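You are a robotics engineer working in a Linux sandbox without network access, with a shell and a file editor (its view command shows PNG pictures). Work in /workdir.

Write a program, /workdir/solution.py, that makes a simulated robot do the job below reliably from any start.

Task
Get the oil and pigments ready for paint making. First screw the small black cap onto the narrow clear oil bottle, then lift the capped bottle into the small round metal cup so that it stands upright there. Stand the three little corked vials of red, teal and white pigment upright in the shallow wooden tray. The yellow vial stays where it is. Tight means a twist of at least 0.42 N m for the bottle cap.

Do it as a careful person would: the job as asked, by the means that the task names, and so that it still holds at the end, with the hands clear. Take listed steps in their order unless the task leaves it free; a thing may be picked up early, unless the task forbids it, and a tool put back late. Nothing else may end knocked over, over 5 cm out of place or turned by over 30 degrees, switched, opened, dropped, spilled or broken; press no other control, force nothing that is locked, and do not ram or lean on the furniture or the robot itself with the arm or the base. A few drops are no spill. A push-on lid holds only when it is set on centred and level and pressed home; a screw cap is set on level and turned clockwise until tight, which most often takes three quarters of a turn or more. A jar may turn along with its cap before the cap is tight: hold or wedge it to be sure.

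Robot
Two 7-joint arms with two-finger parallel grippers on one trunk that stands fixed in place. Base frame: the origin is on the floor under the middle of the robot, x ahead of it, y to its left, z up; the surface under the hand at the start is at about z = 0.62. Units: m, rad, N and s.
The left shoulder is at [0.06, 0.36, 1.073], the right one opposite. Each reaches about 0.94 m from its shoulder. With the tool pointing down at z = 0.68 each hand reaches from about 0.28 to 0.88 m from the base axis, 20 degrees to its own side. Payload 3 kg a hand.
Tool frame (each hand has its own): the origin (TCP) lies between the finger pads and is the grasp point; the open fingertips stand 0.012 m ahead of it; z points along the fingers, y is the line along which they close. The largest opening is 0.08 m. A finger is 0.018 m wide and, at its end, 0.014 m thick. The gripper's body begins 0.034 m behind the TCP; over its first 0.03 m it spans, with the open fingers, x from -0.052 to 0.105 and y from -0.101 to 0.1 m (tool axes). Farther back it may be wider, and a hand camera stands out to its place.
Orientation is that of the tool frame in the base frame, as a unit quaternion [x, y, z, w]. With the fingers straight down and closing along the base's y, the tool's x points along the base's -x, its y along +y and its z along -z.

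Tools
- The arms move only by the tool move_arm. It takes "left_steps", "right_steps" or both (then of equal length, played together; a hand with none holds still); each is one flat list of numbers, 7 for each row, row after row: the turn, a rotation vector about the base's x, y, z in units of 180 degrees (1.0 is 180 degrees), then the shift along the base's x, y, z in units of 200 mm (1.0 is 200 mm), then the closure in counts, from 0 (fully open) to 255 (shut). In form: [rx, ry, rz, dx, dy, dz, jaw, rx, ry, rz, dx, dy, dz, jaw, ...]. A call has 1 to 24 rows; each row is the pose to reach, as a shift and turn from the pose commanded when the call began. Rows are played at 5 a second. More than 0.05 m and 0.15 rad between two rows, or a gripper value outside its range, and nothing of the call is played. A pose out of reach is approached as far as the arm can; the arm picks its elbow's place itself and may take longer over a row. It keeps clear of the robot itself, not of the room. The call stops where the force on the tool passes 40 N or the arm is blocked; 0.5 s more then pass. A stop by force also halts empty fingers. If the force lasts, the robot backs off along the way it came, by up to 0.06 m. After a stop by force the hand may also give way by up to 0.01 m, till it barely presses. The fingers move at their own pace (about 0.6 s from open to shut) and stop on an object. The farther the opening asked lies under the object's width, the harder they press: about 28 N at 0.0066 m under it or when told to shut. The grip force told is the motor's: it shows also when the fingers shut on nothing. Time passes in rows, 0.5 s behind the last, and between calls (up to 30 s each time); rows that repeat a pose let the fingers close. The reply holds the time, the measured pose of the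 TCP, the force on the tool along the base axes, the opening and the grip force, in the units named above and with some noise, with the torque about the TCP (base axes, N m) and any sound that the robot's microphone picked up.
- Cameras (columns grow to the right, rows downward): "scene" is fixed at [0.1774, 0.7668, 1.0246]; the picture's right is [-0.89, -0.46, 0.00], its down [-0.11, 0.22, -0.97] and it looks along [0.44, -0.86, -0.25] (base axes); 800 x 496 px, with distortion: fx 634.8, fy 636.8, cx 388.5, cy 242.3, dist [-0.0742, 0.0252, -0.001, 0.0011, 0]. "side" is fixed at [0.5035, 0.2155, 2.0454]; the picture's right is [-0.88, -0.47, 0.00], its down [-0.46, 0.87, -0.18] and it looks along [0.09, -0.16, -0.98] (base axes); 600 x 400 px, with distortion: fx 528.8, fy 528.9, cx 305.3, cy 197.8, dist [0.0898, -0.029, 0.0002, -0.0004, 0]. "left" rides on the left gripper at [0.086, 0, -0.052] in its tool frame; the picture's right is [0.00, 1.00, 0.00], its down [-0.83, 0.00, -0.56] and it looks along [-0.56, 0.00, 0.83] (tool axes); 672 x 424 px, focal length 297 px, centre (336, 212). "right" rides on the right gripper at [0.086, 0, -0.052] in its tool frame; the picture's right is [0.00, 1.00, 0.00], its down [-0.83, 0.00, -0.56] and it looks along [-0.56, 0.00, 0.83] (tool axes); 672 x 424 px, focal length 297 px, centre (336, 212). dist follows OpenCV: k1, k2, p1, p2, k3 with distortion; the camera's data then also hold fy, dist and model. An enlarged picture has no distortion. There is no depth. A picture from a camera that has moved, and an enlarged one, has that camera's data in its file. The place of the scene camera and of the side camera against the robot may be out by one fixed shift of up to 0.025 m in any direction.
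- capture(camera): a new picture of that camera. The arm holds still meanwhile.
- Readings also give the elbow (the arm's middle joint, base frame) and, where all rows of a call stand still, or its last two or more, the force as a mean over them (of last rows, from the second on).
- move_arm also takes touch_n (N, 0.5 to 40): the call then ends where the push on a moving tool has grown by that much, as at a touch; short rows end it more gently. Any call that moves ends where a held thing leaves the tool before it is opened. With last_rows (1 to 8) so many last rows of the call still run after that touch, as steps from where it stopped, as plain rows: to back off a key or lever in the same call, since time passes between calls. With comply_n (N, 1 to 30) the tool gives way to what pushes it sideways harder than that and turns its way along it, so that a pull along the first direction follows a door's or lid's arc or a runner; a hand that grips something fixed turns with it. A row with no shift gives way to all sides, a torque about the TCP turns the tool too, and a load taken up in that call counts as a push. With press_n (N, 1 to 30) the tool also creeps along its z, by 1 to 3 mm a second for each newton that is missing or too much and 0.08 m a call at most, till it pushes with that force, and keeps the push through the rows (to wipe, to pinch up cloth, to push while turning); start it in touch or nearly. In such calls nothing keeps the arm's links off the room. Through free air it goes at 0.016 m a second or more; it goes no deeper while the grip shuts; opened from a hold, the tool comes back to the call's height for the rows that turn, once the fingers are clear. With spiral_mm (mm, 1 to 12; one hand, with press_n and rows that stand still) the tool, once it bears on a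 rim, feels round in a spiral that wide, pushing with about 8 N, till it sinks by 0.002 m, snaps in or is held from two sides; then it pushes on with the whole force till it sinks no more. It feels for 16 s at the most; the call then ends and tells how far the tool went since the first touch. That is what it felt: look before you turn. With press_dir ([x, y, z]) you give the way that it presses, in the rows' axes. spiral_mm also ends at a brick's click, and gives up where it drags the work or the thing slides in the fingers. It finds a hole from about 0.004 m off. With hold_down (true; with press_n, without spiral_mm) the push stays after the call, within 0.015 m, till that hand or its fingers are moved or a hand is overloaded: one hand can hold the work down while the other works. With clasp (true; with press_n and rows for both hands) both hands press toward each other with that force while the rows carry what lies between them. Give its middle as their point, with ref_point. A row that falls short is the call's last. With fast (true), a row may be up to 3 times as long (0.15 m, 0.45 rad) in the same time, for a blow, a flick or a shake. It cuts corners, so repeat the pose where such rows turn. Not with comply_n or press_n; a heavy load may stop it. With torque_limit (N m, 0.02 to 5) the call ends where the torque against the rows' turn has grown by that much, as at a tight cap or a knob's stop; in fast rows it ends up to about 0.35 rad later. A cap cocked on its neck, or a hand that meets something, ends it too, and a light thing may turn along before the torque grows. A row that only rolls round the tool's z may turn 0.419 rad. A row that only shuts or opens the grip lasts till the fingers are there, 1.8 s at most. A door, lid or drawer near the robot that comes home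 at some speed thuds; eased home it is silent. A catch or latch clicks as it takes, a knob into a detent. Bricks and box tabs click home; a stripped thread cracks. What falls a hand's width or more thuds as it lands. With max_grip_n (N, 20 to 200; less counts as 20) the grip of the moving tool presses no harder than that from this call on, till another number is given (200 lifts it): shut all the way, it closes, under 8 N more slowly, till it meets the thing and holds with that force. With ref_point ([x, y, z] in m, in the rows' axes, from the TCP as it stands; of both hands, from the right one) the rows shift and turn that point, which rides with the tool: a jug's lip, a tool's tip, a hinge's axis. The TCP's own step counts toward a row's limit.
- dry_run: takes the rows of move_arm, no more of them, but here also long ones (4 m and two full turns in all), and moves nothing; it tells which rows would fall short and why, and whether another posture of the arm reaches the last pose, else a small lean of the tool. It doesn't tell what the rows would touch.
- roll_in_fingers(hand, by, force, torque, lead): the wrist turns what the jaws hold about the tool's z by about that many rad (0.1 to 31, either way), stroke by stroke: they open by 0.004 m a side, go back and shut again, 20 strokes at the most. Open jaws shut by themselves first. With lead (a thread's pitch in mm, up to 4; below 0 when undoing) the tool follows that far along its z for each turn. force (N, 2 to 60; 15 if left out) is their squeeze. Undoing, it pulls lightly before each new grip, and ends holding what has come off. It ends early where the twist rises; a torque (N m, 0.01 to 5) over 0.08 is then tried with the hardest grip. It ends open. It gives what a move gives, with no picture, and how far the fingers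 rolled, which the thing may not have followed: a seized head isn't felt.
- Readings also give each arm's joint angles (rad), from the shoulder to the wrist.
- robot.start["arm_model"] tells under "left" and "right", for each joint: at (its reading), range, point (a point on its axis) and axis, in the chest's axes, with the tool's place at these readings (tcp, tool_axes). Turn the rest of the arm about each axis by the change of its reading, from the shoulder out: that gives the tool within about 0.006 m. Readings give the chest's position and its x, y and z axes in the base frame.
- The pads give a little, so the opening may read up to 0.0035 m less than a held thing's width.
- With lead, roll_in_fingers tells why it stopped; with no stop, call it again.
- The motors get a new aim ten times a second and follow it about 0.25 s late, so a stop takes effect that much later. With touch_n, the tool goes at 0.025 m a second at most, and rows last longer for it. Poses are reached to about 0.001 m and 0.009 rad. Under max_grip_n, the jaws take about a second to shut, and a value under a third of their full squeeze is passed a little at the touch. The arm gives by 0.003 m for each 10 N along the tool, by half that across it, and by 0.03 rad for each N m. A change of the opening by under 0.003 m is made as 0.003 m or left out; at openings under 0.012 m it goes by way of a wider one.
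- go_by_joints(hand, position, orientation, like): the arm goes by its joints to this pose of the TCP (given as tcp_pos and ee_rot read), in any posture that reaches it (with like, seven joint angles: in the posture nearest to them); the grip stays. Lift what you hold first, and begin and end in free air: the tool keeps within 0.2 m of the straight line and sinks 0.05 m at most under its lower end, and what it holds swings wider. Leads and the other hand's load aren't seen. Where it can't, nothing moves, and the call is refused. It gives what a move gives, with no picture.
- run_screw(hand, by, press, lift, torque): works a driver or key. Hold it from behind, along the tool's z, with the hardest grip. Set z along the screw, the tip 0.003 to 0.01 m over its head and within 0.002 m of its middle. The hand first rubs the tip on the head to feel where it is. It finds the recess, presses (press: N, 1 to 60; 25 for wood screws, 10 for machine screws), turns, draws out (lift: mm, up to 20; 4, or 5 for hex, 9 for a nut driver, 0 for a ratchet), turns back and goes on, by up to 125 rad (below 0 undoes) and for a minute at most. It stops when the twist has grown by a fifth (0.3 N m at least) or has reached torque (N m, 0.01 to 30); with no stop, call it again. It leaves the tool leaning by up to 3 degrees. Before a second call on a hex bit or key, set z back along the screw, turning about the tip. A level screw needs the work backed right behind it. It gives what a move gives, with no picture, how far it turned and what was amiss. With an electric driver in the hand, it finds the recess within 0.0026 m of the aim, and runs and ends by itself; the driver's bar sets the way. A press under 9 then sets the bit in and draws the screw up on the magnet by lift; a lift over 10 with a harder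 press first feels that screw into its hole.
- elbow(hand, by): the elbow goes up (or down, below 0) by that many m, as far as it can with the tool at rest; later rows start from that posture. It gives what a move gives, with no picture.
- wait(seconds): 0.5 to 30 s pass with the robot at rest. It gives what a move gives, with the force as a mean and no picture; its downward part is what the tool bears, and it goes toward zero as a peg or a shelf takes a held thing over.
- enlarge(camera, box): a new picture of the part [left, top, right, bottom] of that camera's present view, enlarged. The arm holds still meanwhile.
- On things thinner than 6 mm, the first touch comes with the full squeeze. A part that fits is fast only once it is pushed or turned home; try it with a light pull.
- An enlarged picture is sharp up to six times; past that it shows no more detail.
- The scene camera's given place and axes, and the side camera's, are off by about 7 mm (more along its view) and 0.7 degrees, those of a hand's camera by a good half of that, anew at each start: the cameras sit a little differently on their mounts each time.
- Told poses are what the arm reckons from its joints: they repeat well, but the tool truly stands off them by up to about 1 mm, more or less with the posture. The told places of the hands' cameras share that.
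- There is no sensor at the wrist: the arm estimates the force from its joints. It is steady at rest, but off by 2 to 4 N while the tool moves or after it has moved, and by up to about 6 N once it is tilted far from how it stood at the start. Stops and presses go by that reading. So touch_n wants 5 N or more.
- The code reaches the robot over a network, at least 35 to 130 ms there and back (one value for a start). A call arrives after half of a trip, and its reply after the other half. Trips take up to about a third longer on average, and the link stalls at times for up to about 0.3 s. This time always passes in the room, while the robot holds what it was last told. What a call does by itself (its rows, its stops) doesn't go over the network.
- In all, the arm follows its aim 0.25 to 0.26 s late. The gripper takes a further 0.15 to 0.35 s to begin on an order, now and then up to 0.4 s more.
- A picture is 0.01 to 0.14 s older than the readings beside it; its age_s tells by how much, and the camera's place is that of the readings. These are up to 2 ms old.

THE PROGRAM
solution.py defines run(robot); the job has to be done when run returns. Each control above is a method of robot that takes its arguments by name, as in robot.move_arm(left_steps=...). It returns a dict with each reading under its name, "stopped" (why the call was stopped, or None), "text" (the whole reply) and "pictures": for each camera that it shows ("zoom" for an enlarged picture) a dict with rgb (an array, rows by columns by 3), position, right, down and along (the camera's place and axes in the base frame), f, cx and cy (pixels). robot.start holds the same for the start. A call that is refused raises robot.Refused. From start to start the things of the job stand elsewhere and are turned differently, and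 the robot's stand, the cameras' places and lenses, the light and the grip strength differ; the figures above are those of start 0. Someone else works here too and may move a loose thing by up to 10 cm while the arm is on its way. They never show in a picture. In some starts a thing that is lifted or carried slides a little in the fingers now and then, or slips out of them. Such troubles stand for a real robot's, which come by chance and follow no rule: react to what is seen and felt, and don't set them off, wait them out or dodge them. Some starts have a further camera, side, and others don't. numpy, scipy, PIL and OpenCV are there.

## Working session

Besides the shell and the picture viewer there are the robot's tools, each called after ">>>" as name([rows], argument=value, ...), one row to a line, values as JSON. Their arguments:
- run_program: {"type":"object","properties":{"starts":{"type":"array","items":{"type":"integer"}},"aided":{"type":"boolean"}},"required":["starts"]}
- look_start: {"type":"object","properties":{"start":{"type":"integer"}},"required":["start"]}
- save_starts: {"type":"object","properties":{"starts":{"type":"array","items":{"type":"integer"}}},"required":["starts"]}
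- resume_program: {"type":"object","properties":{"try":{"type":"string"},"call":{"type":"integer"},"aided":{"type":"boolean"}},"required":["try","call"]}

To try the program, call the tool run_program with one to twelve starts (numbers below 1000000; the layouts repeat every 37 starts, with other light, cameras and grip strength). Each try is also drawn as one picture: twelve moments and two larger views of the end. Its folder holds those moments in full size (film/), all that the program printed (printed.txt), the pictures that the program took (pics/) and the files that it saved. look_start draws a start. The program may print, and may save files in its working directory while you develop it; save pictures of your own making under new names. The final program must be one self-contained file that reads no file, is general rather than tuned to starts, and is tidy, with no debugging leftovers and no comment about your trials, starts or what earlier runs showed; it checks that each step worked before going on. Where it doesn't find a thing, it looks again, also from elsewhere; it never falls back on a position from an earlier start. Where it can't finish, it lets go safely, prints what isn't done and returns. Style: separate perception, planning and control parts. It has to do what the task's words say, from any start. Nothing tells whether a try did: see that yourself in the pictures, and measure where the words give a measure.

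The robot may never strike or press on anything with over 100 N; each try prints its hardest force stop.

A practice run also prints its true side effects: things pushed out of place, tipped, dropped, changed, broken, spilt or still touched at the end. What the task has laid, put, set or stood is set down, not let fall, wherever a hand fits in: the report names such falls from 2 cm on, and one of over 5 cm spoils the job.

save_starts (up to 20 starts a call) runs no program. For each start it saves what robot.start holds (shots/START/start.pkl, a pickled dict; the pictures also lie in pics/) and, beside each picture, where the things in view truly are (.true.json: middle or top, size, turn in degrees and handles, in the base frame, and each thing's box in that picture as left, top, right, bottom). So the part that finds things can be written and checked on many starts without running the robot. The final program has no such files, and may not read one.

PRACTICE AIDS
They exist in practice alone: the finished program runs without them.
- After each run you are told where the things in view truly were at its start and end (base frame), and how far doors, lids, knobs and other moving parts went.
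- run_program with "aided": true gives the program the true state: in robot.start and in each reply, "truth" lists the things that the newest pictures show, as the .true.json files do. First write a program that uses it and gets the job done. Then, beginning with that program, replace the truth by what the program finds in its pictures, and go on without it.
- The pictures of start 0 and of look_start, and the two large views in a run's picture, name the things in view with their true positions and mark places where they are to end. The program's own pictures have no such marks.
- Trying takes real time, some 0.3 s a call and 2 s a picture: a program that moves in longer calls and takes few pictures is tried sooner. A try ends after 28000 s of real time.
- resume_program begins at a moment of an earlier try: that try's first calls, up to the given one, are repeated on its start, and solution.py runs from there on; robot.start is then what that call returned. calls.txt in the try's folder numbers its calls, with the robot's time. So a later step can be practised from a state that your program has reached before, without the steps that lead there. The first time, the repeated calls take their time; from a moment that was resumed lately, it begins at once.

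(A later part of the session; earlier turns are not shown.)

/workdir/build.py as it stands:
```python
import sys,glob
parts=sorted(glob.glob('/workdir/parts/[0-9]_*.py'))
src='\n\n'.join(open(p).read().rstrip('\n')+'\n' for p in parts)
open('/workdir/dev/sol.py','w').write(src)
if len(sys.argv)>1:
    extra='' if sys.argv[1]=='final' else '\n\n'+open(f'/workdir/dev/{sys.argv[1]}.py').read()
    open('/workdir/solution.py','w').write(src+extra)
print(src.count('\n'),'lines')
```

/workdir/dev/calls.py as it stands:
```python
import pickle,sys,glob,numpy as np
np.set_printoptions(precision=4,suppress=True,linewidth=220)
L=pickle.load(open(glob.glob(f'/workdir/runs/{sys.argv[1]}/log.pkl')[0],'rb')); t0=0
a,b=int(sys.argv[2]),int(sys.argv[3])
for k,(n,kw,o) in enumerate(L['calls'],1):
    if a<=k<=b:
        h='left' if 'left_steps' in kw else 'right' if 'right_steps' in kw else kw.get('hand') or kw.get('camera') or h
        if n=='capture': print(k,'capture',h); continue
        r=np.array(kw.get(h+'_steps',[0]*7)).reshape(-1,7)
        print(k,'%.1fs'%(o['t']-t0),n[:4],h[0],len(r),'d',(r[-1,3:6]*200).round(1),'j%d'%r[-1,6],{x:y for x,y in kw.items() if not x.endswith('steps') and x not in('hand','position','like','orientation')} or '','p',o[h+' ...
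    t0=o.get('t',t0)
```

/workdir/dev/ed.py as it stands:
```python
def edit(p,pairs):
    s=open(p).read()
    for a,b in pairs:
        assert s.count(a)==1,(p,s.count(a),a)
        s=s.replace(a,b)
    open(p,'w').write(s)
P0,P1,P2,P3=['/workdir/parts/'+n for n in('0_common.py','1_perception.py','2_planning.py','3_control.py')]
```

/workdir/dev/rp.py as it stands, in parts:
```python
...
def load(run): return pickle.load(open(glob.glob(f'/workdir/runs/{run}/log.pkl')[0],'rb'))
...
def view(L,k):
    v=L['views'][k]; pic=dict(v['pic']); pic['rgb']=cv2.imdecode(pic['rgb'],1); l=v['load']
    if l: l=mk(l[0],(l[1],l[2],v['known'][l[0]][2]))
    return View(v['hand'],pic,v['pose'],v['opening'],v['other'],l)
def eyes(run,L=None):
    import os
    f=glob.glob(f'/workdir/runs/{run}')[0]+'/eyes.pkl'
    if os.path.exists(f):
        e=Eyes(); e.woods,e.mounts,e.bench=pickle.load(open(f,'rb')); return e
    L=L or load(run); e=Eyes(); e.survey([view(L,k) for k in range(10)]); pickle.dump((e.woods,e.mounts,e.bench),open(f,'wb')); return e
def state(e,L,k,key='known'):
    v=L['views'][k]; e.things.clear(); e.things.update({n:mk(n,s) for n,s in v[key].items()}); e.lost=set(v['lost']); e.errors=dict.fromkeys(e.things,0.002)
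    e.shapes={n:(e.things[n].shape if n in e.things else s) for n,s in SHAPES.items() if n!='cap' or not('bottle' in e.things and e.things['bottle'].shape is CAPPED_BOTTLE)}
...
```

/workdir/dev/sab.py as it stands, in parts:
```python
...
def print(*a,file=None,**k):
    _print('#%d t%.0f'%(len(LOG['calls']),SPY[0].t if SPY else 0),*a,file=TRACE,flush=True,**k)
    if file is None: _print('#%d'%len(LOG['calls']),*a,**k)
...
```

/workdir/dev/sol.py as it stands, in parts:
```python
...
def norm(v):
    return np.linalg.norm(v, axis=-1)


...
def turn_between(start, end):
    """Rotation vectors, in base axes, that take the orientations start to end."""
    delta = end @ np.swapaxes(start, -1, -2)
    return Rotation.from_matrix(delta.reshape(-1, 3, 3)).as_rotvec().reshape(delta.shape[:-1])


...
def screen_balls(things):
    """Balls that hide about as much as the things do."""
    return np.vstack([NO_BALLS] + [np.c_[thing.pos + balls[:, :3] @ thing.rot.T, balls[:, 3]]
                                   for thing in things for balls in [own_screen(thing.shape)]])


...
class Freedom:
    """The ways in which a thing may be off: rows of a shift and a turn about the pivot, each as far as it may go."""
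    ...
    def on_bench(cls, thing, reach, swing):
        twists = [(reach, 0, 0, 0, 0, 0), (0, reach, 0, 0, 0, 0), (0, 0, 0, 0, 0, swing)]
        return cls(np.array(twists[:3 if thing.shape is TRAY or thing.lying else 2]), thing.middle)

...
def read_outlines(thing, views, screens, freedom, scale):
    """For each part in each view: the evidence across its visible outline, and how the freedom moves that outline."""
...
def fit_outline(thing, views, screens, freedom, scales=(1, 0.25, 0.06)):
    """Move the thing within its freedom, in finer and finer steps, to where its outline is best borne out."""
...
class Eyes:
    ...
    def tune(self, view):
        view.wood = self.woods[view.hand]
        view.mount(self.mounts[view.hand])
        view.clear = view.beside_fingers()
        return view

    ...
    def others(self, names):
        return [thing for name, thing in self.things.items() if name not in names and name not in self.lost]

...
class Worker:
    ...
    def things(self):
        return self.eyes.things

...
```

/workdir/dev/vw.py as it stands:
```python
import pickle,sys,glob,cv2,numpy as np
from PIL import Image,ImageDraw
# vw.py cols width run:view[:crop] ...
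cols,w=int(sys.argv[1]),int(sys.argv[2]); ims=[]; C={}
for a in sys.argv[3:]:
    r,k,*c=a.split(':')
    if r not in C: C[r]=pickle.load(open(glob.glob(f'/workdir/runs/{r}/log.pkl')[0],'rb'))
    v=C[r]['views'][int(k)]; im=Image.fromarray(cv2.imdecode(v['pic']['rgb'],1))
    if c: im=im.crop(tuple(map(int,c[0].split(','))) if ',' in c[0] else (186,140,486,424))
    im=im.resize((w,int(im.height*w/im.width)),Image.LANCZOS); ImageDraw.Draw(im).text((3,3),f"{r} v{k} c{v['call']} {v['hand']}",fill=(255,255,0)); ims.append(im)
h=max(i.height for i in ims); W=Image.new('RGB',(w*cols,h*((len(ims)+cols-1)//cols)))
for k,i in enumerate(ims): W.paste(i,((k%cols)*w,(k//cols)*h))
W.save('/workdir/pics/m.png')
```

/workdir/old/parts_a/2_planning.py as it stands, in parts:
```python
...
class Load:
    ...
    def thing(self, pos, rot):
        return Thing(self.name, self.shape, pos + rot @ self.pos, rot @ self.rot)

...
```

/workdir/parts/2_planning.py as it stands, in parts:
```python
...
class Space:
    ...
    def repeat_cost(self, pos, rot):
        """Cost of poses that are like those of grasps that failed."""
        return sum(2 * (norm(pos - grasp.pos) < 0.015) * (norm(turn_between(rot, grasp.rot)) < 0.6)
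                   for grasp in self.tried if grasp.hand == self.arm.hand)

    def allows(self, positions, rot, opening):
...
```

```bash
cd /workdir; cat parts/1_perception.py | sed -n 330,580p
```

```text
def judge(thing, views, screens, freedom):
    """How well the thing's outline is borne out, on the whole and in the direction where it is least so."""
    read = list(read_outlines(thing, views, screens, freedom, 0.0))
    if not read:
        return Fit(thing, 0.0, 0.0, np.inf)
    borne = np.concatenate([evidence[:, 1:-1].max(1) for evidence, _ in read])
    slopes = np.vstack([slopes for _, slopes in read])[:, :2] / norm(freedom.twists[:2, :3])
    angles = np.radians(np.arange(0, 180, 15))
    weights = (slopes @ [np.cos(angles), np.sin(angles)]) ** 2 + 1.0
    whole = sum(part.samples for part in parts_of(thing))
    return Fit(thing, (borne @ weights / weights.sum(0)).min(), len(borne) / whole,
               np.sqrt(whole / ((borne + 1e-6) @ weights).min()))


def end_for_end(thing):
    """The cap or the lying vial the other way round, with its body in the same place."""
    if thing.shape is CAP:
        return thing.turned(turn(np.pi * thing.rot[:, 0]))
    return replace(thing, pos=thing.pos + VIAL.stack[0][2] * thing.axis, rot=yawed(np.pi) @ thing.rot)


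def cork_contrast(vial, view, screens):
    """How plainly the free end of the vial's cork stands out in the view; NaN where it doesn't show."""
    points, outward = outline(view, vial, CORK)
    shown = view.shows(points, screens) & (vial.local(points)[:, 2] > VIAL.stack[1][1] + 0.003)
    inner, outer = (sample(view.colour, view.project(points) + pixels * outward) for pixels in (-3, 3))
    return np.median(norm(inner - outer)[shown]) if shown.sum() > 6 else np.nan


def shows_other_face(cap, view, screens):
    """Whether a near view shows the cap's hollow where its smooth top should be, or the reverse."""
    sight = view.origin - cap.middle
    facing = cap.axis @ unit(sight)
    rings = cap.pos + np.array([drum(radius, 0, 0) for radius in (0.012, 0.015)]) @ cap.rot.T
    rings = rings + CAP.height * cap.axis * (facing > 0)
    shown = view.shows(rings, screens).all(0)
    if abs(facing) < 0.5 or norm(sight) > 0.2 or shown.mean() < 0.6:
        return False
    inner, rim = sample(view.colour[..., 0], view.project(rings))[:, shown]
    return (np.median(np.abs(rim - inner)) > 0.25) == (facing > 0)


def wrong_way_round(fit, view, screens):
    """Whether a near view shows that the cap, or a lying vial, has its ends the other way round."""
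    thing = fit.thing
    if thing.shape is VIAL and thing.lying and norm(view.origin - thing.middle) < NEAR_VIEW:
        other = fit_outline(end_for_end(thing), [view], screens, Freedom.on_bench(thing, 0.004, 0.05))
        return (other.score > fit.score - 0.15
                and cork_contrast(other.thing, view, screens) > 2 * cork_contrast(thing, view, screens) + 0.02)
    return thing.shape is CAP and shows_other_face(thing, view, screens)


# ======================================================================================
# Perception: the bench, and keeping track of the things on it
# ======================================================================================

CELL = 0.005
FOUND, GONE = 0.38, 0.2
MARKS = {VIAL: (None, 0.024, 0.012), CAP: ("ring", 0.008, 0.017), CUP: ("metal", 0.06, 0.04),
         TRAY: ("tray", 0.015, 0.0825), OPEN_BOTTLE: ("oil", 0.08, 0.032), CAPPED_BOTTLE: ("ring", 0.163, 0.017)}


def votes(views, paint, points, screens=NO_BALLS):
    """The share of the views that see that paint at each point, among those that show the point."""
    shown = np.array([view.shows(points, screens) for view in views])
    return (shown * [view.painted(paint, points) for view in views]).sum(0) / (shown.sum(0) + 1e-3)


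def disc_mean(image, radius):
    cells = np.arange(-int(radius / CELL), int(radius / CELL) + 1)
    disc = np.hypot(*np.meshgrid(cells, cells)) <= radius / CELL
    return cv2.filter2D(image, -1, disc / disc.sum(), borderType=cv2.BORDER_CONSTANT)


def blobs(image, radius):
    """How much each cell is the middle of a round blob of that radius."""
    return 2 * disc_mean(image, radius) - 2 * disc_mean(image, 1.4 * radius + CELL)


def find_bench(views):
    """The bench's edges, from where the views agree on wood, and the fan, from its round white foot."""
    grid = bench_grid(CELL)
    bare = votes(views, "bench", grid) > 0.7
    rows, columns = (np.flatnonzero(count > share * count.max())[[0, -1]]
                     for count, share in ((bare.sum(1), 0.15), (bare.sum(0), 0.35)))
    bench = Bench(*grid[rows, columns, :2])
    feet = blobs(votes(views, "white", grid + 0.01 * UP), FAN_FOOT) * bench.holds(grid, FAN_FOOT / 2)
    if feet.max() > 0.5:
        bench.fan = grid[np.unravel_index(feet.argmax(), feet.shape)][:2]
    return bench


def find_clutter(views, bench, things):
    """The footprints of whatever else covers the bench."""
    grid = bench_grid(CELL)
    covered = (votes(views, "bench", grid + 0.022 * UP, screen_balls(things)) < 0.7) & bench.holds(grid, 0.0)
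    for thing in things:
        covered &= thing_gap(thing, grid) > 0.025
    if bench.fan is not None:
        covered &= norm(grid[..., :2] - bench.fan) > FAN_FOOT + 0.02
    boxes = cv2.connectedComponentsWithStats(cv2.morphologyEx(np.uint8(covered), cv2.MORPH_OPEN, np.ones((11, 11))))[2][1:]
    return tuple((grid[top, left, :2] - 0.01, grid[top + height - 1, left + width - 1, :2] + 0.01)
                 for left, top, width, height, _ in boxes)


def stances(shape):
    """The ways in which a thing may stand or, having fallen, lie: groups of rotations."""
    if shape is TRAY:
        return [yawed(np.radians(np.arange(0, 180, 15.0)))]
    lying = yawed(np.radians(np.arange(0, 180 if shape is CAP else 360, 20.0))) @ turn((0.0, np.pi / 2, 0.0))
    return [np.eye(3)[None]] + [lying] * (shape is not CUP)


class Eyes:
    """What is known of the bench and the things on it, kept up to date from the hands' cameras."""

    def __init__(self):
        self.shapes, self.things, self.errors = dict(SHAPES), {}, {}
        self.lost = set(SHAPES)
        self.bench = None
        self.woods, self.mounts = dict.fromkeys(HANDS, np.zeros(3, np.float32)), dict.fromkeys(HANDS, np.zeros(6))

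    def tune(self, view):
        view.wood = self.woods[view.hand]
        view.mount(self.mounts[view.hand])
        view.clear = view.beside_fingers()
        return view

    def survey(self, views):
        """Learn the cameras' colours and mounts, then find the bench and everything on it."""
        self.woods = {hand: wood_colour([view for view in views if view.hand == hand]) for hand in HANDS}
        self.mounts = Calibration(list(map(self.tune, views))).solve()
        self.bench = find_bench(list(map(self.tune, views)))
        self.search(views, ())
        self.bench.clutter = find_clutter(views, self.bench, self.others(()))

    def others(self, names):
        return [thing for name, thing in self.things.items() if name not in names and name not in self.lost]

    def note(self, thing, error):
        self.things[thing.name], self.errors[thing.name] = thing, max(error, 0.0012)
        self.lost.discard(thing.name)

    def dropped(self, thing):
        self.things[thing.name] = self.rested(thing)
        self.lost.add(thing.name)

    def capped(self):
        """From now on the cap is a part of the bottle."""
        self.shapes["bottle"] = self.things["bottle"].shape = CAPPED_BOTTLE
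        del self.shapes["cap"], self.things["cap"]
        self.lost.discard("cap")

    def rested(self, thing):
        """The thing as it comes to rest: on an end or on its side, on the bench, in the tray or the cup, or on the neck."""
        floor = BENCH_Z
        thing = thing.turned(aligning(thing.axis, unit(thing.axis * ((1, 1, 0) if thing.lying else UP))))
        for holder in self.others([thing.name]):
            local = holder.local(thing.middle)[:2]
            if holder.shape is TRAY and (np.abs(local) < TRAY_HALF).all():
                floor += TRAY_FLOOR
            if holder.shape is CUP and norm(local) < CUP.radius:
                floor += CUP_FLOOR
            if holder.shape is OPEN_BOTTLE and thing.shape is CAP and norm(local) < 0.01:
                floor += NECK_TOP - SEATED
        return replace(thing, pos=thing.pos + (floor - thing.sole()[2]) * UP)

    def candidates(self, name, rots, views, screens):
        """The thing in those rotations at the spots where the views show a blob of its paint."""
        shape, grid = self.shapes[name], bench_grid(CELL)
        paint, height, radius = MARKS[shape]
        lying = rots[0, 2, 2] < 0.5
        marks = votes(views, paint or name, grid + (shape.radius if lying else height) * UP, screens)
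        strength = cv2.GaussianBlur(blobs(marks, radius), (0, 0), 0.3 * radius / CELL) * self.bench.holds(grid, 0.0)
        peaks = np.flatnonzero((strength == cv2.dilate(strength, np.ones((9, 9)))) & (strength > 0.08))
        spots = grid.reshape(-1, 3)[peaks[np.argsort(-strength.flat[peaks])]]
        spots = [spot for spot in spots if self.has_room(name, spot)][:3 if len(rots) > 1 else 8]
        spots += [bottle.pos for bottle in self.others(()) if shape is CAP and bottle.shape is OPEN_BOTTLE and not lying]
        return [self.rested(Thing(name, shape, spot - height * rot[:, 2], rot)) for spot in spots for rot in rots]

    def has_room(self, name, spot):
        others = [thing for thing in self.others([name]) if thing.shape is not TRAY and (name, thing.name) != ("bottle", "cup")]
        bench = self.bench if name in self.things else replace(self.bench, clutter=())
        return room_gap(bench, spot + 0.018 * UP) > -0.01 and all(
            thing_gap(thing, np.r_[spot[:2], thing.middle[2]]) > 0.004 for thing in others)

    def best_fits(self, guesses, views, screens):
        """Fit each guess roughly, and the best few of them finely."""
        rough = [fit_outline(thing, views, screens, Freedom.on_bench(thing, 0.018 + thing.shape.radius / 10, 0.2), (1,))
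                 for thing in guesses]
        best = [self.rested(fit.thing) for fit in sorted(rough, key=lambda fit: -fit.score * min(fit.shown, 1))[:3]]
        return [fit_outline(thing, views, screens, Freedom.on_bench(thing, 0.008, 0.1)) for thing in best]

    def search(self, views, skip, reach=np.inf):
        """Seek the lost things in the views, that far from where they were. Returns the names of those found."""
        found = set()
        for name in [name for name in self.shapes if name in self.lost and name not in skip]:
            screens = screen_balls(self.others({name, *skip}) + [view.load for view in views if view.load])
            fits = []
            for rots in stances(self.shapes[name]):
                if max((fit.score for fit in fits), default=0) < 0.7:
                    guesses = [thing for thing in self.candidates(name, rots, views, screens)
                               if norm((thing.pos - self.things.get(name, thing).pos)[:2]) < reach]
                    fits += [fit for fit in self.best_fits(guesses, views, screens)
                             if fit.shown > 0.7 and fit.score > FOUND + min(0.2 / fit.shown, 80 * fit.error)]
            if fits:
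                best = max(fits, key=lambda fit: fit.score)
                self.note(best.thing, best.error)
                self.bench.clutter = tuple(box for box in self.bench.clutter if box_gap(best.thing.middle[:2], *box) > -0.01)
                found.add(name)
        return found

    def refit(self, thing, view, screens):
        """Fit the thing where it was. In a near view, the cap or a fallen thing is also tried in every other stance."""
        fit = fit_outline(thing, [view], screens, Freedom.on_bench(thing, 0.012, 0.1))
        doubtful = (thing.lying or thing.shape is CAP) and fit.score < 0.9
        if not doubtful or fit.shown < 0.6 or norm(view.origin - thing.middle) > NEAR_VIEW:
            return fit
        guesses = [[self.rested(thing.turned(rot @ thing.rot.T)) for rot in rots] for rots in stances(thing.shape)]
        better = [other for group in guesses for other in self.best_fits(group, [view], screens)
                  if other.shown > 0.6 and other.score > fit.score + 0.1]
        return max(better, key=lambda other: other.score, default=fit)

    def update(self, view, skip):
        """Check each thing in the view. Returns the names of those seen; those plainly gone count as lost."""
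        seen = set()
        for thing in self.others(skip):
            screens = screen_balls(self.others({thing.name, *skip}) + [view.load] * bool(view.load))
            fit = self.refit(thing, view, screens)
            if fit.shown > 0.35 and fit.score > FOUND and fit.error < 0.004:
                seen.add(thing.name)
                before, shift = self.errors[thing.name], fit.thing.pos - thing.pos
                unmoved = norm(shift) < 4 * np.hypot(before, fit.error) and fit.thing.axis @ thing.axis > 0.95
                share = before ** 2 / (before ** 2 + fit.error ** 2) if unmoved else 1
                thing = replace(thing, pos=thing.pos + share * shift,
                                rot=turn(share * turn_between(thing.rot, fit.thing.rot)) @ thing.rot)
                self.note(end_for_end(thing) if wrong_way_round(fit, view, screens) else thing, min(before, fit.error))
            elif fit.score < GONE * ramp(fit.shown, 0.2, 0.6):
                self.lost.add(thing.name)
        return seen

    def measure_load(self, view):
        """The carried thing as it lies in the fingers now."""
        load, (pos, rot) = view.load, view.pose
        still = fit_outline(load, [view], NO_BALLS, Freedom(np.c_[0.0012 * rot.T, np.zeros((3, 3))], pos), (1,))
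        slid = fit_outline(replace(load, pos=load.pos - 0.008 * UP), [view], NO_BALLS, Freedom.in_fingers(load, pos, rot))
        return slid.thing if slid.error < 0.0038 and slid.score > max(0.28, still.score + 0.12) else load
```

```bash
cd /workdir; export OMP_NUM_THREADS=1 OPENBLAS_NUM_THREADS=1; python3 - <<'E'
import sys; sys.path[:0]=['dev']
from ed import *
edit(P2,[('''        """Cost of poses that are like those of grasps that failed."""
        return sum(2 * (norm(pos - grasp.pos) < 0.015) * (norm(turn_between(rot, grasp.rot)) < 0.6)
                   for grasp in self.tried if grasp.hand == self.arm.hand)
''','''        """Cost of poses that are like those of grasps that failed; three failures rule a pose out."""
        failures = sum((norm(pos - grasp.pos) < 0.015) & (norm(turn_between(rot, grasp.rot)) < 0.6)
                       for grasp in self.tried if grasp.hand == self.arm.hand)
        return np.where(failures < 3, 2 * failures, np.inf)
''')])
E
python3 build.py; (time python3 dev/t2.py > /tmp/t2.out 2>&1) 2>/tmp/t2.time &
head -40 runs/031_start23/trace.txt; python3 dev/calls.py 031_start23 17 34;  python3 - <<'E'
import sys,json; sys.path[:0]=['dev']
from rp import *
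L=load('031_start23')
for k,v in enumerate(L['views'][:20]): print(k,v['call'],v['hand'],v['pic']['position'],v['pic']['along'],v['lost'])
E
```

```text
2107 lines
#18 t53 pick bottle right tilt30 [0.621 0.23  0.781] c1.7
#25 t66   v11 lost bottle
#26 t66 Trouble: the bottle is not to be seen where it was
#30 t76 overview
#31 t76   v13 bottle found [0.622 0.229 0.704] [0. 0. 1.]
#32 t76 pick bottle left tilt30 [0.622 0.229 0.781] c1.8
#42 t105 set_down left [0.562 0.177 0.62 ]
#44 t110    height -0.1
#47 t113 hold_bottle bottle left tilt-88 [0.56  0.18  0.688] c0.0
#58 t135 pick cap right tilt0 [0.561 0.06  0.634] c0.0
#69 t152 SAB dropped cap [0.56  0.061 0.784]
#69 t152 Trouble: the cap slipped out of the fingers
#77 t167 overview
#78 t167   v25 cap found [0.601 0.062 0.628] [0. 0. 1.]
#79 t167 hold_bottle bottle left tilt-88 [0.559 0.18  0.688] c0.0
#89 t188 pick cap right tilt0 [0.602 0.062 0.634] c0.0
#94 t195   v30 cap moved 1.1 [0.601 0.063 0.628] [ 0. -0. -1.]
#94 t195 Trouble: the cap is not where it was
#102 t211 overview
#104 t211 stand_up 
#104 t211 pick cap right tilt30 [0.601 0.062 0.636] c3.5
#117 t239 set_down right [0.517 0.072 0.62 ]
#119 t244    height -0.2
#122 t247   v37 cap moved 4.8 [0.518 0.067 0.637] [-0.51  0.86 -0.  ]
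#122 t247 stand_up 
#122 t247 pick cap right tilt15 [0.515 0.073 0.637] c0.6
#132 t278 set_down right [ 0.517 -0.048  0.62 ]
#135 t283    height 0.2
#138 t286 stand_up 
#140 t291 pick cap left tilt30 [ 0.517 -0.042  0.637] c2.0
#151 t309 set_down left [0.487 0.012 0.62 ]
#155 t314    height 1.7
#158 t317 hold_bottle bottle left tilt-88 [0.558 0.18  0.688] c0.0
#170 t341 pick cap right tilt0 [0.49  0.013 0.634] c0.0
#181 t356 Trouble: the cap slipped out of the fingers
#189 t371 overview
#190 t371   v51 cap found [0.487 0.013 0.628] [0. 0. 1.]
#191 t371 hold_bottle bottle left tilt-88 [0.558 0.179 0.688] c0.0
#201 t391 pick cap right tilt0 [0.487 0.013 0.634] c0.0
#212 t407 Trouble: the cap slipped out of the fingers
17 capture right
18 32.4s go_b l 1 d [0 0 0] j0  p [0.4196, 0.3396, 1.0799] F [-0.1, -0.9, 0.0] T [0.13, 0.06, -0.06] op 0.0799 
19 2.8s go_b r 1 d [0 0 0] j0  p [0.5079, -0.1637, 1.1223] F [0.2, 0.3, 0.6] T [0.16, -0.03, -0.04] op 0.0799 
20 2.6s go_b r 1 d [0 0 0] j0  p [0.6294, 0.0271, 1.0396] F [0.5, 0.2, -0.7] T [0.13, -0.06, -0.17] op 0.0799 
21 1.8s go_b r 1 d [0 0 0] j0  p [0.621, 0.2296, 0.8564] F [0.8, -0.2, 0.0] T [0.21, 0.09, 0.14] op 0.0799 
22 2.0s move r 1 d [0. 0. 0.] j102  p [0.6211, 0.2291, 0.8562] F [0.9, -0.2, 0.0] T [0.2, 0.11, 0.13] op 0.048 
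23 capture right
24 3.8s move r 13 d [  0.2   0.4 -75. ] j102 {'touch_n': 10} p [0.6213, 0.2299, 0.7812] F [0.8, 0.7, 1.3] T [0.05, 0.1, 0.01] op 0.048 
25 capture right
26 capture left
27 3.9s move r 6 d [-0.2 -0.4 75. ] j102  p [0.6208, 0.2291, 0.8559] F [0.4, 0.8, 0.2] T [0.16, -0.07, 0.02] op 0.048 
28 2.1s go_b r 1 d [0 0 0] j0  p [0.6279, 0.0278, 1.0401] F [1.2, 0.7, 0.6] T [0.14, 0.05, -0.12] op 0.048 
29 2.0s go_b r 1 d [0 0 0] j0  p [0.5072, -0.1646, 1.1227] F [0.5, 0.3, -0.3] T [0.09, 0.08, -0.16] op 0.048 
30 1.9s go_b r 1 d [0 0 0] j0  p [0.4201, -0.3402, 1.0801] F [-0.1, 0.5, -0.4] T [0.05, 0.0, 0.04] op 0.048 
31 capture left
32 capture right
33 19.3s go_b l 1 d [0 0 0] j0  p [0.6221, 0.2282, 0.8563] F [-0.7, 0.5, -0.2] T [-0.05, 0.0, 0.03] op 0.0799 
34 1.4s move l 1 d [0. 0. 0.] j102  p [0.622, 0.2281, 0.8563] F [-0.7, 0.4, -0.3] T [-0.04, 0.0, 0.03] op 0.048 
0 0 left [0.411 0.157 0.973] [ 0.563 -0.    -0.826] {'red', 'yellow', 'teal', 'white', 'cap', 'cup', 'bottle', 'tray'}
1 0 right [ 0.451 -0.332  1.076] [ 0.563  0.    -0.827] {'red', 'yellow', 'teal', 'white', 'cap', 'cup', 'bottle', 'tray'}
2 3 left [0.501 0.03  1.102] [ 0.23   0.234 -0.945] {'red', 'yellow', 'teal', 'white', 'cap', 'cup', 'bottle', 'tray'}
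3 5 left [0.437 0.202 0.982] [ 0.542 -0.144 -0.828] {'red', 'yellow', 'teal', 'white', 'cap', 'cup', 'bottle', 'tray'}
4 7 left [0.526 0.186 1.123] [ 0.111 -0.307 -0.945] {'red', 'yellow', 'teal', 'white', 'cap', 'cup', 'bottle', 'tray'}
5 9 left [0.345 0.381 1.131] [ 0.494 -0.271 -0.826] {'red', 'yellow', 'teal', 'white', 'cap', 'cup', 'bottle', 'tray'}
6 11 right [ 0.5   -0.03   1.103] [ 0.232 -0.23  -0.945] {'red', 'yellow', 'teal', 'white', 'cap', 'cup', 'bottle', 'tray'}
7 13 right [ 0.435 -0.203  0.982] [ 0.541  0.149 -0.828] {'red', 'yellow', 'teal', 'white', 'cap', 'cup', 'bottle', 'tray'}
8 15 right [ 0.525 -0.185  1.123] [ 0.108  0.311 -0.944] {'red', 'yellow', 'teal', 'white', 'cap', 'cup', 'bottle', 'tray'}
9 17 right [ 0.343 -0.381  1.132] [ 0.495  0.275 -0.825] {'red', 'yellow', 'teal', 'white', 'cap', 'cup', 'bottle', 'tray'}
10 23 right [0.523 0.203 0.858] [ 0.87   0.231 -0.437] set()
11 25 right [0.523 0.204 0.783] [ 0.869  0.231 -0.437] set()
12 26 left [0.344 0.381 1.131] [ 0.496 -0.271 -0.825] {'bottle'}
13 31 left [0.344 0.381 1.131] [ 0.496 -0.271 -0.825] {'bottle'}
14 32 right [ 0.344 -0.381  1.132] [ 0.498  0.269 -0.824] set()
15 35 left [0.525 0.202 0.858] [ 0.87   0.233 -0.435] set()
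16 37 left [0.525 0.202 0.783] [ 0.87   0.233 -0.435] set()
17 38 right [ 0.343 -0.381  1.132] [ 0.498  0.269 -0.824] set()
18 42 left [0.465 0.151 0.812] [ 0.87   0.232 -0.435] set()
19 47 left [0.464 0.15  0.857] [ 0.87   0.232 -0.436] set()
```

```bash
cd /workdir; export OMP_NUM_THREADS=1 OPENBLAS_NUM_THREADS=1; python3 dev/vw.py 2 840 031_start23:10 031_start23:11 031_start23:12 031_start23:16; sed -n 95,330p parts/1_perception.py
```

```text
        "metal": lambda: plain * ramp(grey, 0.15, 0.28) * ramp(light, -1.4, -1.1),
        "oil": lambda: plain * ramp(grey, 0.08, 0.18) * ramp(light, 0.1, -0.1),
        "glass": lambda: plain * ramp(grey, -0.04, 0.04),
        "ring": lambda: plain * ramp(light, -0.25, -0.6),
        "black": lambda: plain * np.maximum(ramp(light, -0.55, -0.85), ramp(grey, 0.2, 0.3) * ramp(light, 0.3, 0.0)),
    }[paint]()


class Calibration:
    """Finds how the hands' cameras sit on their mounts by matching the bench's grain between views."""
    STEP, PATCH = 0.0015, 20
    MOUNT_SPREAD, POSE_SPREAD = (0.004, 0.004, 0.009, 0.007, 0.007, 0.007), (0.0005,) * 3 + (0.001,) * 3

    def __init__(self, views):
        self.views, self.grid = views, bench_grid(self.STEP)
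        self.spreads = np.array(self.MOUNT_SPREAD * 2 + self.POSE_SPREAD * len(views))

    def grain(self, view):
        """The bench's fine texture as seen from above, and where it shows."""
        pixels = view.project(self.grid)
        wood = cv2.erode(np.float32(view.painted("wood", self.grid) * sample(view.clear, pixels) > 0.5), np.ones((9, 9)))
        light = sample(view.colour[..., 0], pixels) * wood
        fine, broad = (cv2.GaussianBlur(light, (0, 0), size) / (cv2.GaussianBlur(wood, (0, 0), size) + 1e-4)
                       for size in (1.2, 5))
        return np.clip(fine - broad, -0.04, 0.04) * wood, wood

    def match(self, patch, around):
        """Where the patch lies in a wider one, in cells from its middle, and how sure that is; or None."""
        scores = cv2.matchTemplate(around, patch, cv2.TM_CCOEFF_NORMED)
        peak = np.array(np.unravel_index(scores.argmax(), scores.shape))
        if scores.max() < 0.6 or peak.min() < 1 or peak.max() > len(scores) - 2:
            return None
        near = scores[peak[0] - 1:peak[0] + 2, peak[1] - 1:peak[1] + 2].astype(float)
        slope = np.array([near[2, 1] - near[0, 1], near[1, 2] - near[1, 0]]) / 2
        skew = (near[0, 2] + near[2, 0] - near[0, 0] - near[2, 2]) / 4
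        bend = np.array([[2 * near[1, 1] - near[0, 1] - near[2, 1], skew], [skew, 2 * near[1, 1] - near[1, 0] - near[1, 2]]])
        if np.linalg.eigvalsh(bend)[0] < 0.004:
            return None
        return peak - len(scores) // 2 + np.linalg.solve(bend, slope), np.linalg.cholesky(bend / (1.05 - near[1, 1])).T

    def matches(self, reach):
        """Rows of (first view, second view, pixel in the first, pixel in the second, weight)."""
        grains, rows, wide = [self.grain(view) for view in self.views], [], self.PATCH + reach
        cells = list(product(*(range(wide, size - wide, 30) for size in self.grid.shape[:2])))
        for a, b in combinations(range(len(self.views)), 2):
            for i, j in cells if self.views[a].hand == self.views[b].hand or (a + b) % 3 == 0 else ():
                patch, around = (np.s_[i - half:i + half + 1, j - half:j + half + 1] for half in (self.PATCH, wide))
                found = (min(grains[a][1][patch].mean(), grains[b][1][patch].mean()) > 0.95
                         and self.match(grains[a][0][patch], grains[b][0][around]))
                if found:
                    rows.append((a, b, self.views[a].project(self.grid[i, j]),
                                 self.views[b].project(self.grid[i, j] + self.STEP * np.r_[found[0], 0]), found[1]))
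        return rows

    def misfit(self, errors, first, second, first_pixels, second_pixels, weights):
        errors, apart = (errors * self.spreads).reshape(-1, 6), np.zeros((len(first), 2))
        for k, view in enumerate(self.views):
            view.mount(errors[HANDS.index(view.hand)] + errors[2 + k])
            apart[first == k] += view.on_plane(first_pixels[first == k], BENCH_Z)[:, :2]
            apart[second == k] -= view.on_plane(second_pixels[second == k], BENCH_Z)[:, :2]
        return (weights @ apart[..., None]).ravel() / 0.0005

    def solve(self):
        """The error of each hand's camera mount, as a shift and a turn."""
        errors, nudges = np.zeros(len(self.spreads)), np.eye(len(self.spreads))
        for reach, tolerances in ((14, (8, 4, 2, 1, 0.5)), (4, (1, 1, 1))):
            columns = [np.array(column) for column in zip(*self.matches(reach))]
            for tolerance in tolerances if columns else ():
                misfit = self.misfit(errors, *columns)
                slopes = np.stack([self.misfit(errors + 1e-3 * nudge, *columns) - misfit for nudge in nudges]) / 1e-3
                weighted = slopes * 0.1 / (1 + (misfit / tolerance) ** 2)
                errors -= np.linalg.solve(weighted @ slopes.T + nudges, weighted @ misfit + errors)
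        return dict(zip(HANDS, (errors * self.spreads).reshape(-1, 6)))


# ======================================================================================
# Perception: fitting the things' outlines to the pictures
# ======================================================================================

@dataclass(frozen=True)
class Part:
    """A convex part of a thing: its corners, and the paint that shows that deep inside its outline.

    A hole has its paint around it, at a negative depth.
    """
    corners: np.ndarray
    paint: str
    depth: float
    samples: int
    opaque: bool = False

    def ball(self, thing):
        middle = self.corners.mean(0)
        return np.r_[thing.pos + thing.rot @ middle, 0.95 * norm(self.corners - middle).max()]


def drum(radius, bottom, top):
    around = np.linspace(0, 2 * np.pi, 32, endpoint=False)
    return np.array([(radius * np.cos(a), radius * np.sin(a), z) for z in sorted({bottom, top}) for a in around])


RING = Part(drum(0.0166, 0.15, 0.152), "ring", 0.0015, 48)
LID = Part(drum(0.0166, 0.1555, 0.171), "black", 0.004, 64, opaque=True)
BOTTLE_BODY = [Part(drum(0.0297, 0.097, 0.097), "oil", 0.006, 32), Part(drum(0.0308, 0.004, 0.11), "glass", 0.004, 32)]
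PARTS = {
    CAP: [Part(drum(0.0165, 0.0, 0.0154), "black", 0.004, 64)],
    CUP: [Part(drum(0.0365, 0.06, 0.06), "metal", 0.005, 48), Part(drum(0.04, 0.06, 0.06), "metal", 0.006, 48)],
    TRAY: [Part(box_corners((-0.0813, -0.0663, 0.0), (0.0813, 0.0663, 0.0297)), "tray", 0.004, 160),
           Part(box_corners((-0.0772, -0.0622, 0.029), (0.0772, 0.0622, 0.029)), "tray", -0.002, 80)],
    OPEN_BOTTLE: [RING, Part(drum(0.0134, RING_HEIGHT, RING_HEIGHT), "ring", -0.0015, 32)] + BOTTLE_BODY,
    CAPPED_BOTTLE: [LID, RING] + BOTTLE_BODY,
}
CORK = Part(drum(0.0094, 0.045, 0.056), "cork", 0.004, 32, opaque=True)


def parts_of(thing):
    """A thing's parts; the opaque ones hide those after them."""
    if thing.shape is VIAL:
        return [CORK, Part(drum(0.0114, 0.045, 0.045), thing.name, 0.004, 16), Part(drum(0.011, 0.0, 0.045), thing.name, 0.005, 56)]
    if thing.shape is CAPPED_BOTTLE and thing.lying:
        return [LID, Part(drum(0.0308, 0.004, 0.11), "glass", 0.004, 96)]
    return PARTS[thing.shape]


def own_screen(shape):
    if shape is TRAY:
        corners = (TRAY_HALF - TRAY_WALL / 2) * np.array([(1, 1), (-1, 1), (-1, -1), (1, -1), (1, 1)])
        return np.array([(*spot, z, 0.009) for side in zip(corners, corners[1:])
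                         for spot in np.linspace(*side, 10, endpoint=False) for z in (0.008, 0.022)])
    return np.array([(0.0, 0.0, z, 1.15 * radius) for radius, bottom, top in shape.stack
                     for z in np.linspace(bottom, top, 3 + int((top - bottom) / radius))[1:-1]])


def screen_balls(things):
    """Balls that hide about as much as the things do."""
    return np.vstack([NO_BALLS] + [np.c_[thing.pos + balls[:, :3] @ thing.rot.T, balls[:, 3]]
                                   for thing in things for balls in [own_screen(thing.shape)]])


def outline(view, thing, part):
    """Points along a part's outline in a view, and the directions in the picture that lead outward from them."""
    corners = thing.pos + part.corners @ thing.rot.T
    loop = corners[cv2.convexHull(view.project(corners).astype(np.float32), returnPoints=False)[:, 0]]
    loop = np.vstack([loop, loop[:1]])
    way = np.r_[0, np.cumsum(norm(np.diff(unit(loop - view.origin), axis=0)))]
    at = way[-1] * (np.arange(part.samples) + np.array([[0.3], [0.5], [0.7]])) / part.samples
    behind, points, ahead = np.stack([np.interp(at, way, column) for column in loop.T], -1)
    return points, unit(view.project(ahead) - view.project(behind))[:, ::-1] * (1, -1)


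@dataclass
class Freedom:
    """The ways in which a thing may be off: rows of a shift and a turn about the pivot, each as far as it may go."""
    twists: np.ndarray
    pivot: np.ndarray

    @classmethod
    def on_bench(cls, thing, reach, swing):
        twists = [(reach, 0, 0, 0, 0, 0), (0, reach, 0, 0, 0, 0), (0, 0, 0, 0, 0, swing)]
        return cls(np.array(twists[:3 if thing.shape is TRAY or thing.lying else 2]), thing.middle)

    @classmethod
    def in_fingers(cls, thing, pos, rot):
        zero = np.zeros(3)
        twists = [np.r_[0.006 * np.cross(rot[:, 1], UP), zero], np.r_[0.014 * UP, zero], np.r_[zero, 0.15 * rot[:, 1]]]
        return cls(np.array(twists[:2 if thing.shape is CAP else 3]), pos)

    def moved(self, thing, amounts):
        shift, spin = np.split(amounts @ self.twists, 2)
        return replace(thing, pos=self.pivot + shift + turn(spin) @ (thing.pos - self.pivot), rot=turn(spin) @ thing.rot)

    def slopes(self, view, points, outward):
        """By how many pixels each twist moves each point of an outline outward."""
        moves = self.twists[:, None, :3] + np.cross(self.twists[:, None, 3:], points - self.pivot)
        return 100 * ((view.project(points + 0.01 * moves) - view.project(points)) * outward).sum(-1).T


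def edge_evidence(view, part, points, stride, reach):
    """For each point of an outline: how much the picture looks like the part's edge, at strides across it."""
    pixels = view.project(points)[:, None] + np.arange(-reach - 8, reach + 9)[:, None] * stride[:, None]
    colours = sample(view.colour, pixels)
    light = np.exp(colours[..., 0])
    step = (((light[:, 6:-2] - light[:, 2:-6]) / cv2.blur(light, (13, 1))[:, 4:-4]) ** 2
            + ((colours[:, 8:, 1:] - colours[:, :-8, 1:]) ** 2).sum(-1))
    edge = (step / (cv2.dilate(step, np.ones((1, 9))) + 0.05 ** 2))[:, 4:-4]
    inward = (part.depth * view.focal / norm(points - view.origin))[:, None, None] * unit(stride)[:, None]
    pixels = pixels[:, 8:-8]
    deep, shallow, outside = (likeness(part.paint, sample(view.colour, pixels + way * inward) - view.wood)
                              for way in (-1, -0.25, 1))
    return edge * np.maximum(deep, shallow) * (1 - 0.4 * outside) * sample(view.clear, pixels)


def read_outlines(thing, views, screens, freedom, scale):
    """For each part in each view: the evidence across its visible outline, and how the freedom moves that outline."""
    for view in views:
        balls = screens
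        for part in parts_of(thing):
            points, outward = outline(view, thing, part)
            shown = view.shows(points, balls)
            if shown.sum() >= 4:
                points, outward = points[shown], outward[shown]
                stride = np.maximum(0.5, 0.0003 * view.focal / ((points - view.origin) @ view.axes[:, 2:]))
                slopes = freedom.slopes(view, points, outward) / stride
                reach = int(min(scale * np.abs(slopes).sum(1).max(), 300)) + 3
                yield edge_evidence(view, part, points, stride * outward, reach), slopes
            if part.opaque:
                balls = np.vstack([balls, part.ball(thing)])


@dataclass
class Fit:
    """A thing laid onto the pictures: the share of its outline found, how many whole outlines showed, and its error."""
    thing: Thing
    score: float
    shown: float
    error: float


def fit_outline(thing, views, screens, freedom, scales=(1, 0.25, 0.06)):
    """Move the thing within its freedom, in finer and finer steps, to where its outline is best borne out."""
    axes = len(freedom.twists)
    steps = np.array(list(product(np.linspace(-1, 1, 15), repeat=axes)))
    amounts = np.zeros(axes)
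    for scale in scales:
        trials, total, count = amounts + scale * steps, 0.0, 1e-9
        for evidence, slopes in read_outlines(freedom.moved(thing, amounts), views, screens, freedom, scale):
            spread = int(scale * np.abs(slopes).sum(1).mean() / 14)
            evidence = cv2.GaussianBlur(cv2.dilate(evidence, np.ones((1, 2 * spread + 1))), (7, 1), 1.5)
            index = np.rint(scale * steps @ slopes.T).astype(int) + evidence.shape[1] // 2
            total = total + evidence[np.arange(len(slopes)), index.clip(0, evidence.shape[1] - 1)].sum(1)
            count += len(slopes)
        amounts = trials[np.argmax(total / count - 0.12 * norm(trials) ** 2)]
    return judge(freedom.moved(thing, amounts), views, screens, freedom)


def judge(thing, views, screens, freedom):
```

View /workdir/pics/m.png

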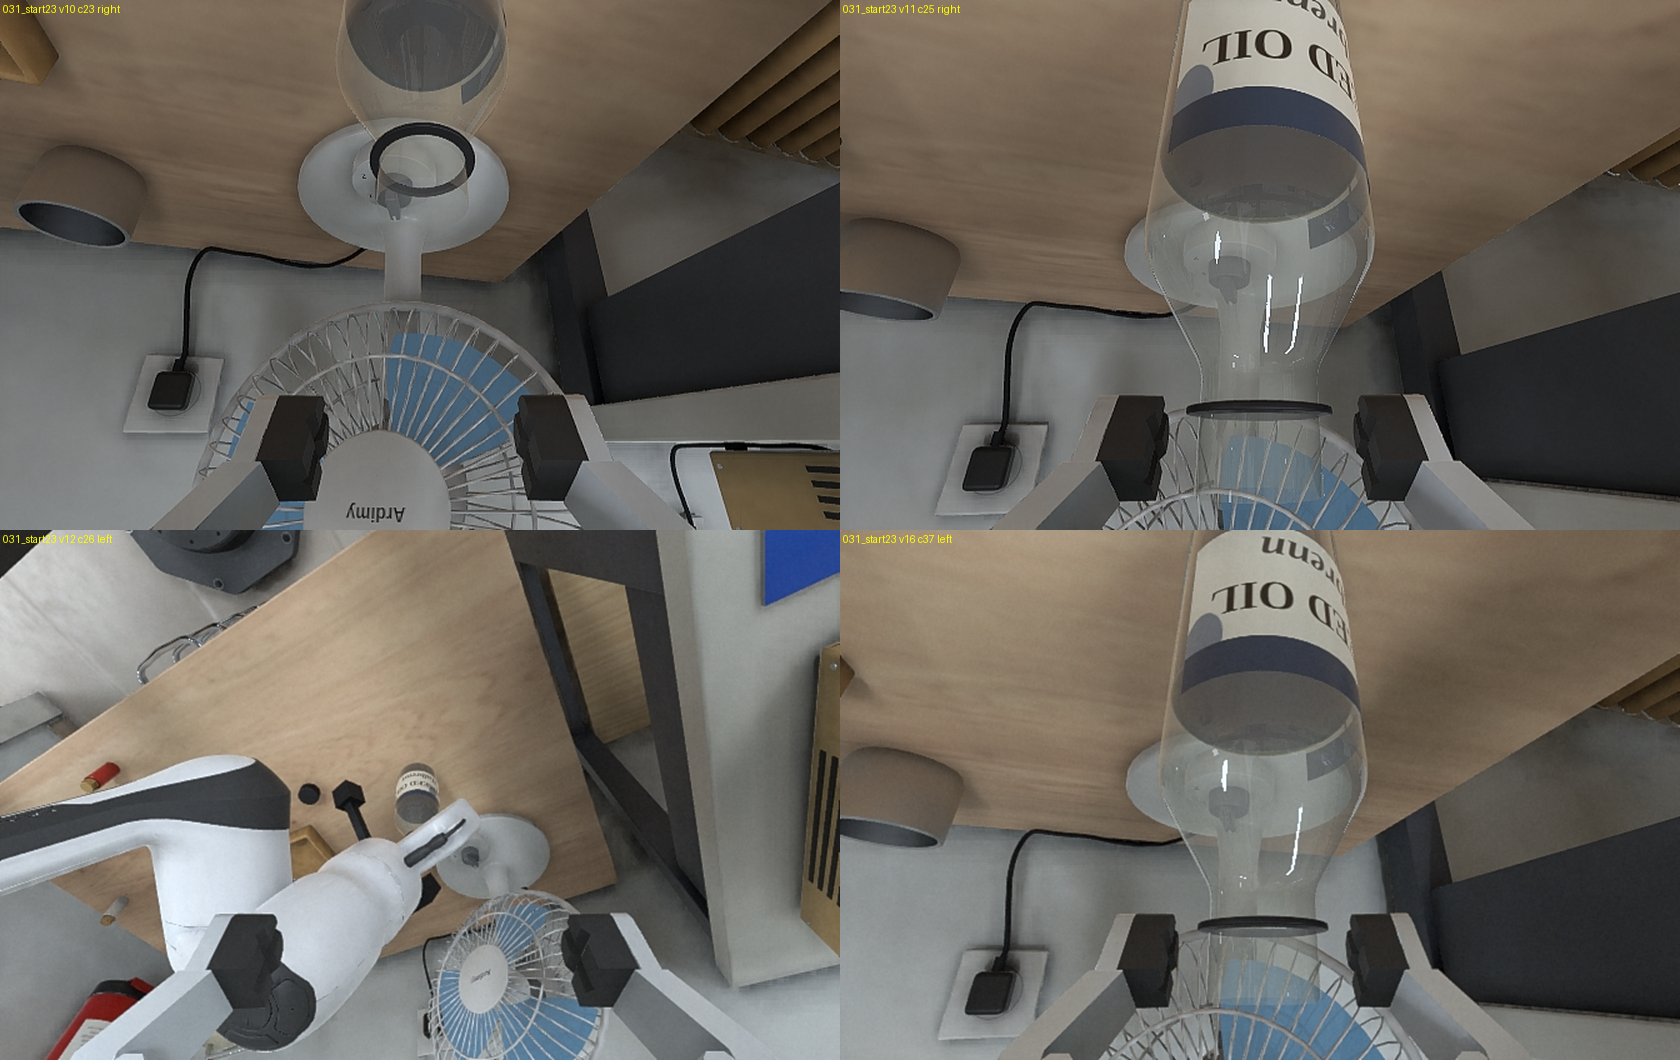

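```bash
cd /workdir; export OMP_NUM_THREADS=1 OPENBLAS_NUM_THREADS=1; cat dev/t14.py; python3 - <<'E'
import sys,json; sys.path[:0]=['dev']
from rp import *
run='031_start23'; L=load(run); e=eyes(run,L)
for k in (10,11,15,16,18):
    state(e,L,k); v=e.tune(view(L,k)); th=e.things['bottle'] if not v.load else v.load
    sc=screen_balls(e.others({'bottle'})); fr=Freedom.on_bench(th,0.012,0.1)
    f=fit_outline(th,[v],sc,fr); print(k,round(f.score,2),round(f.shown,2),round(f.error,4),(f.thing.pos-th.pos)*1000,[(len(ev),round(float(ev[:,1:-1].max(1).mean()),2),round(float(np.abs(s).mean()),1)) for ev,s in read_outlines(f.thing,[v],sc,fr,0.0)])
E
```

```text
from rp import *
import os
for r in runs(sys.argv[1]):
    L=load(r); e=Eyes(); e.survey([view(L,k) for k in range(10)]); K=L['views'][10]['known']
    print(r,e.lost,'max diff %.1f'%max(1e3*norm(e.things[n].middle-mk(n,K[n]).middle) for n in e.things),len(e.bench.clutter),e.bench.fan is not None,end=' | ')
    for k in range(10,len(L['views'])):
        V=L['views'][k]; v=e.tune(view(L,k)); state(e,L,k); lost=set(e.lost); seen=e.update(v,V['carried']); old=V.get('after') and {n:mk(n,s) for n,s in V['after'].items()}
        if e.lost-lost: print('v%d lost'%k,e.lost-lost,end=' ')
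        for n in seen:
            if old and n in old and norm(old[n].middle-e.things[n].middle)>0.003: print('v%d %s %.1f'%(k,n,1e3*norm(old[n].middle-e.things[n].middle)),end=' ')
    print(flush=True)
10 0.68 0.83 0.0007 [0.223 0.531 0.   ] [(48, 0.91, 20.7), (32, 0.88, 20.6), (22, 0.34, 23.4), (17, 0.38, 22.2)]
11 0.19 0.96 0.0025 [2.709 1.937 0.   ] [(48, 0.66, 4.6), (32, 0.41, 3.0), (32, 0.13, 18.2), (26, 0.36, 20.9)]
15 0.64 0.85 0.0007 [0.429 0.634 0.   ] [(48, 0.81, 20.3), (32, 0.77, 20.1), (25, 0.4, 23.9), (18, 0.49, 22.2)]
16 0.24 0.97 0.0021 [3.874 0.223 0.   ] [(48, 0.68, 5.7), (32, 0.39, 4.3), (32, 0.15, 17.8), (28, 0.35, 21.2)]
18 0.24 0.83 0.0022 [ 3.566 -0.103  0.   ] [(32, 0.52, 3.1), (28, 0.28, 3.4), (32, 0.16, 17.8), (28, 0.43, 21.2)]
```

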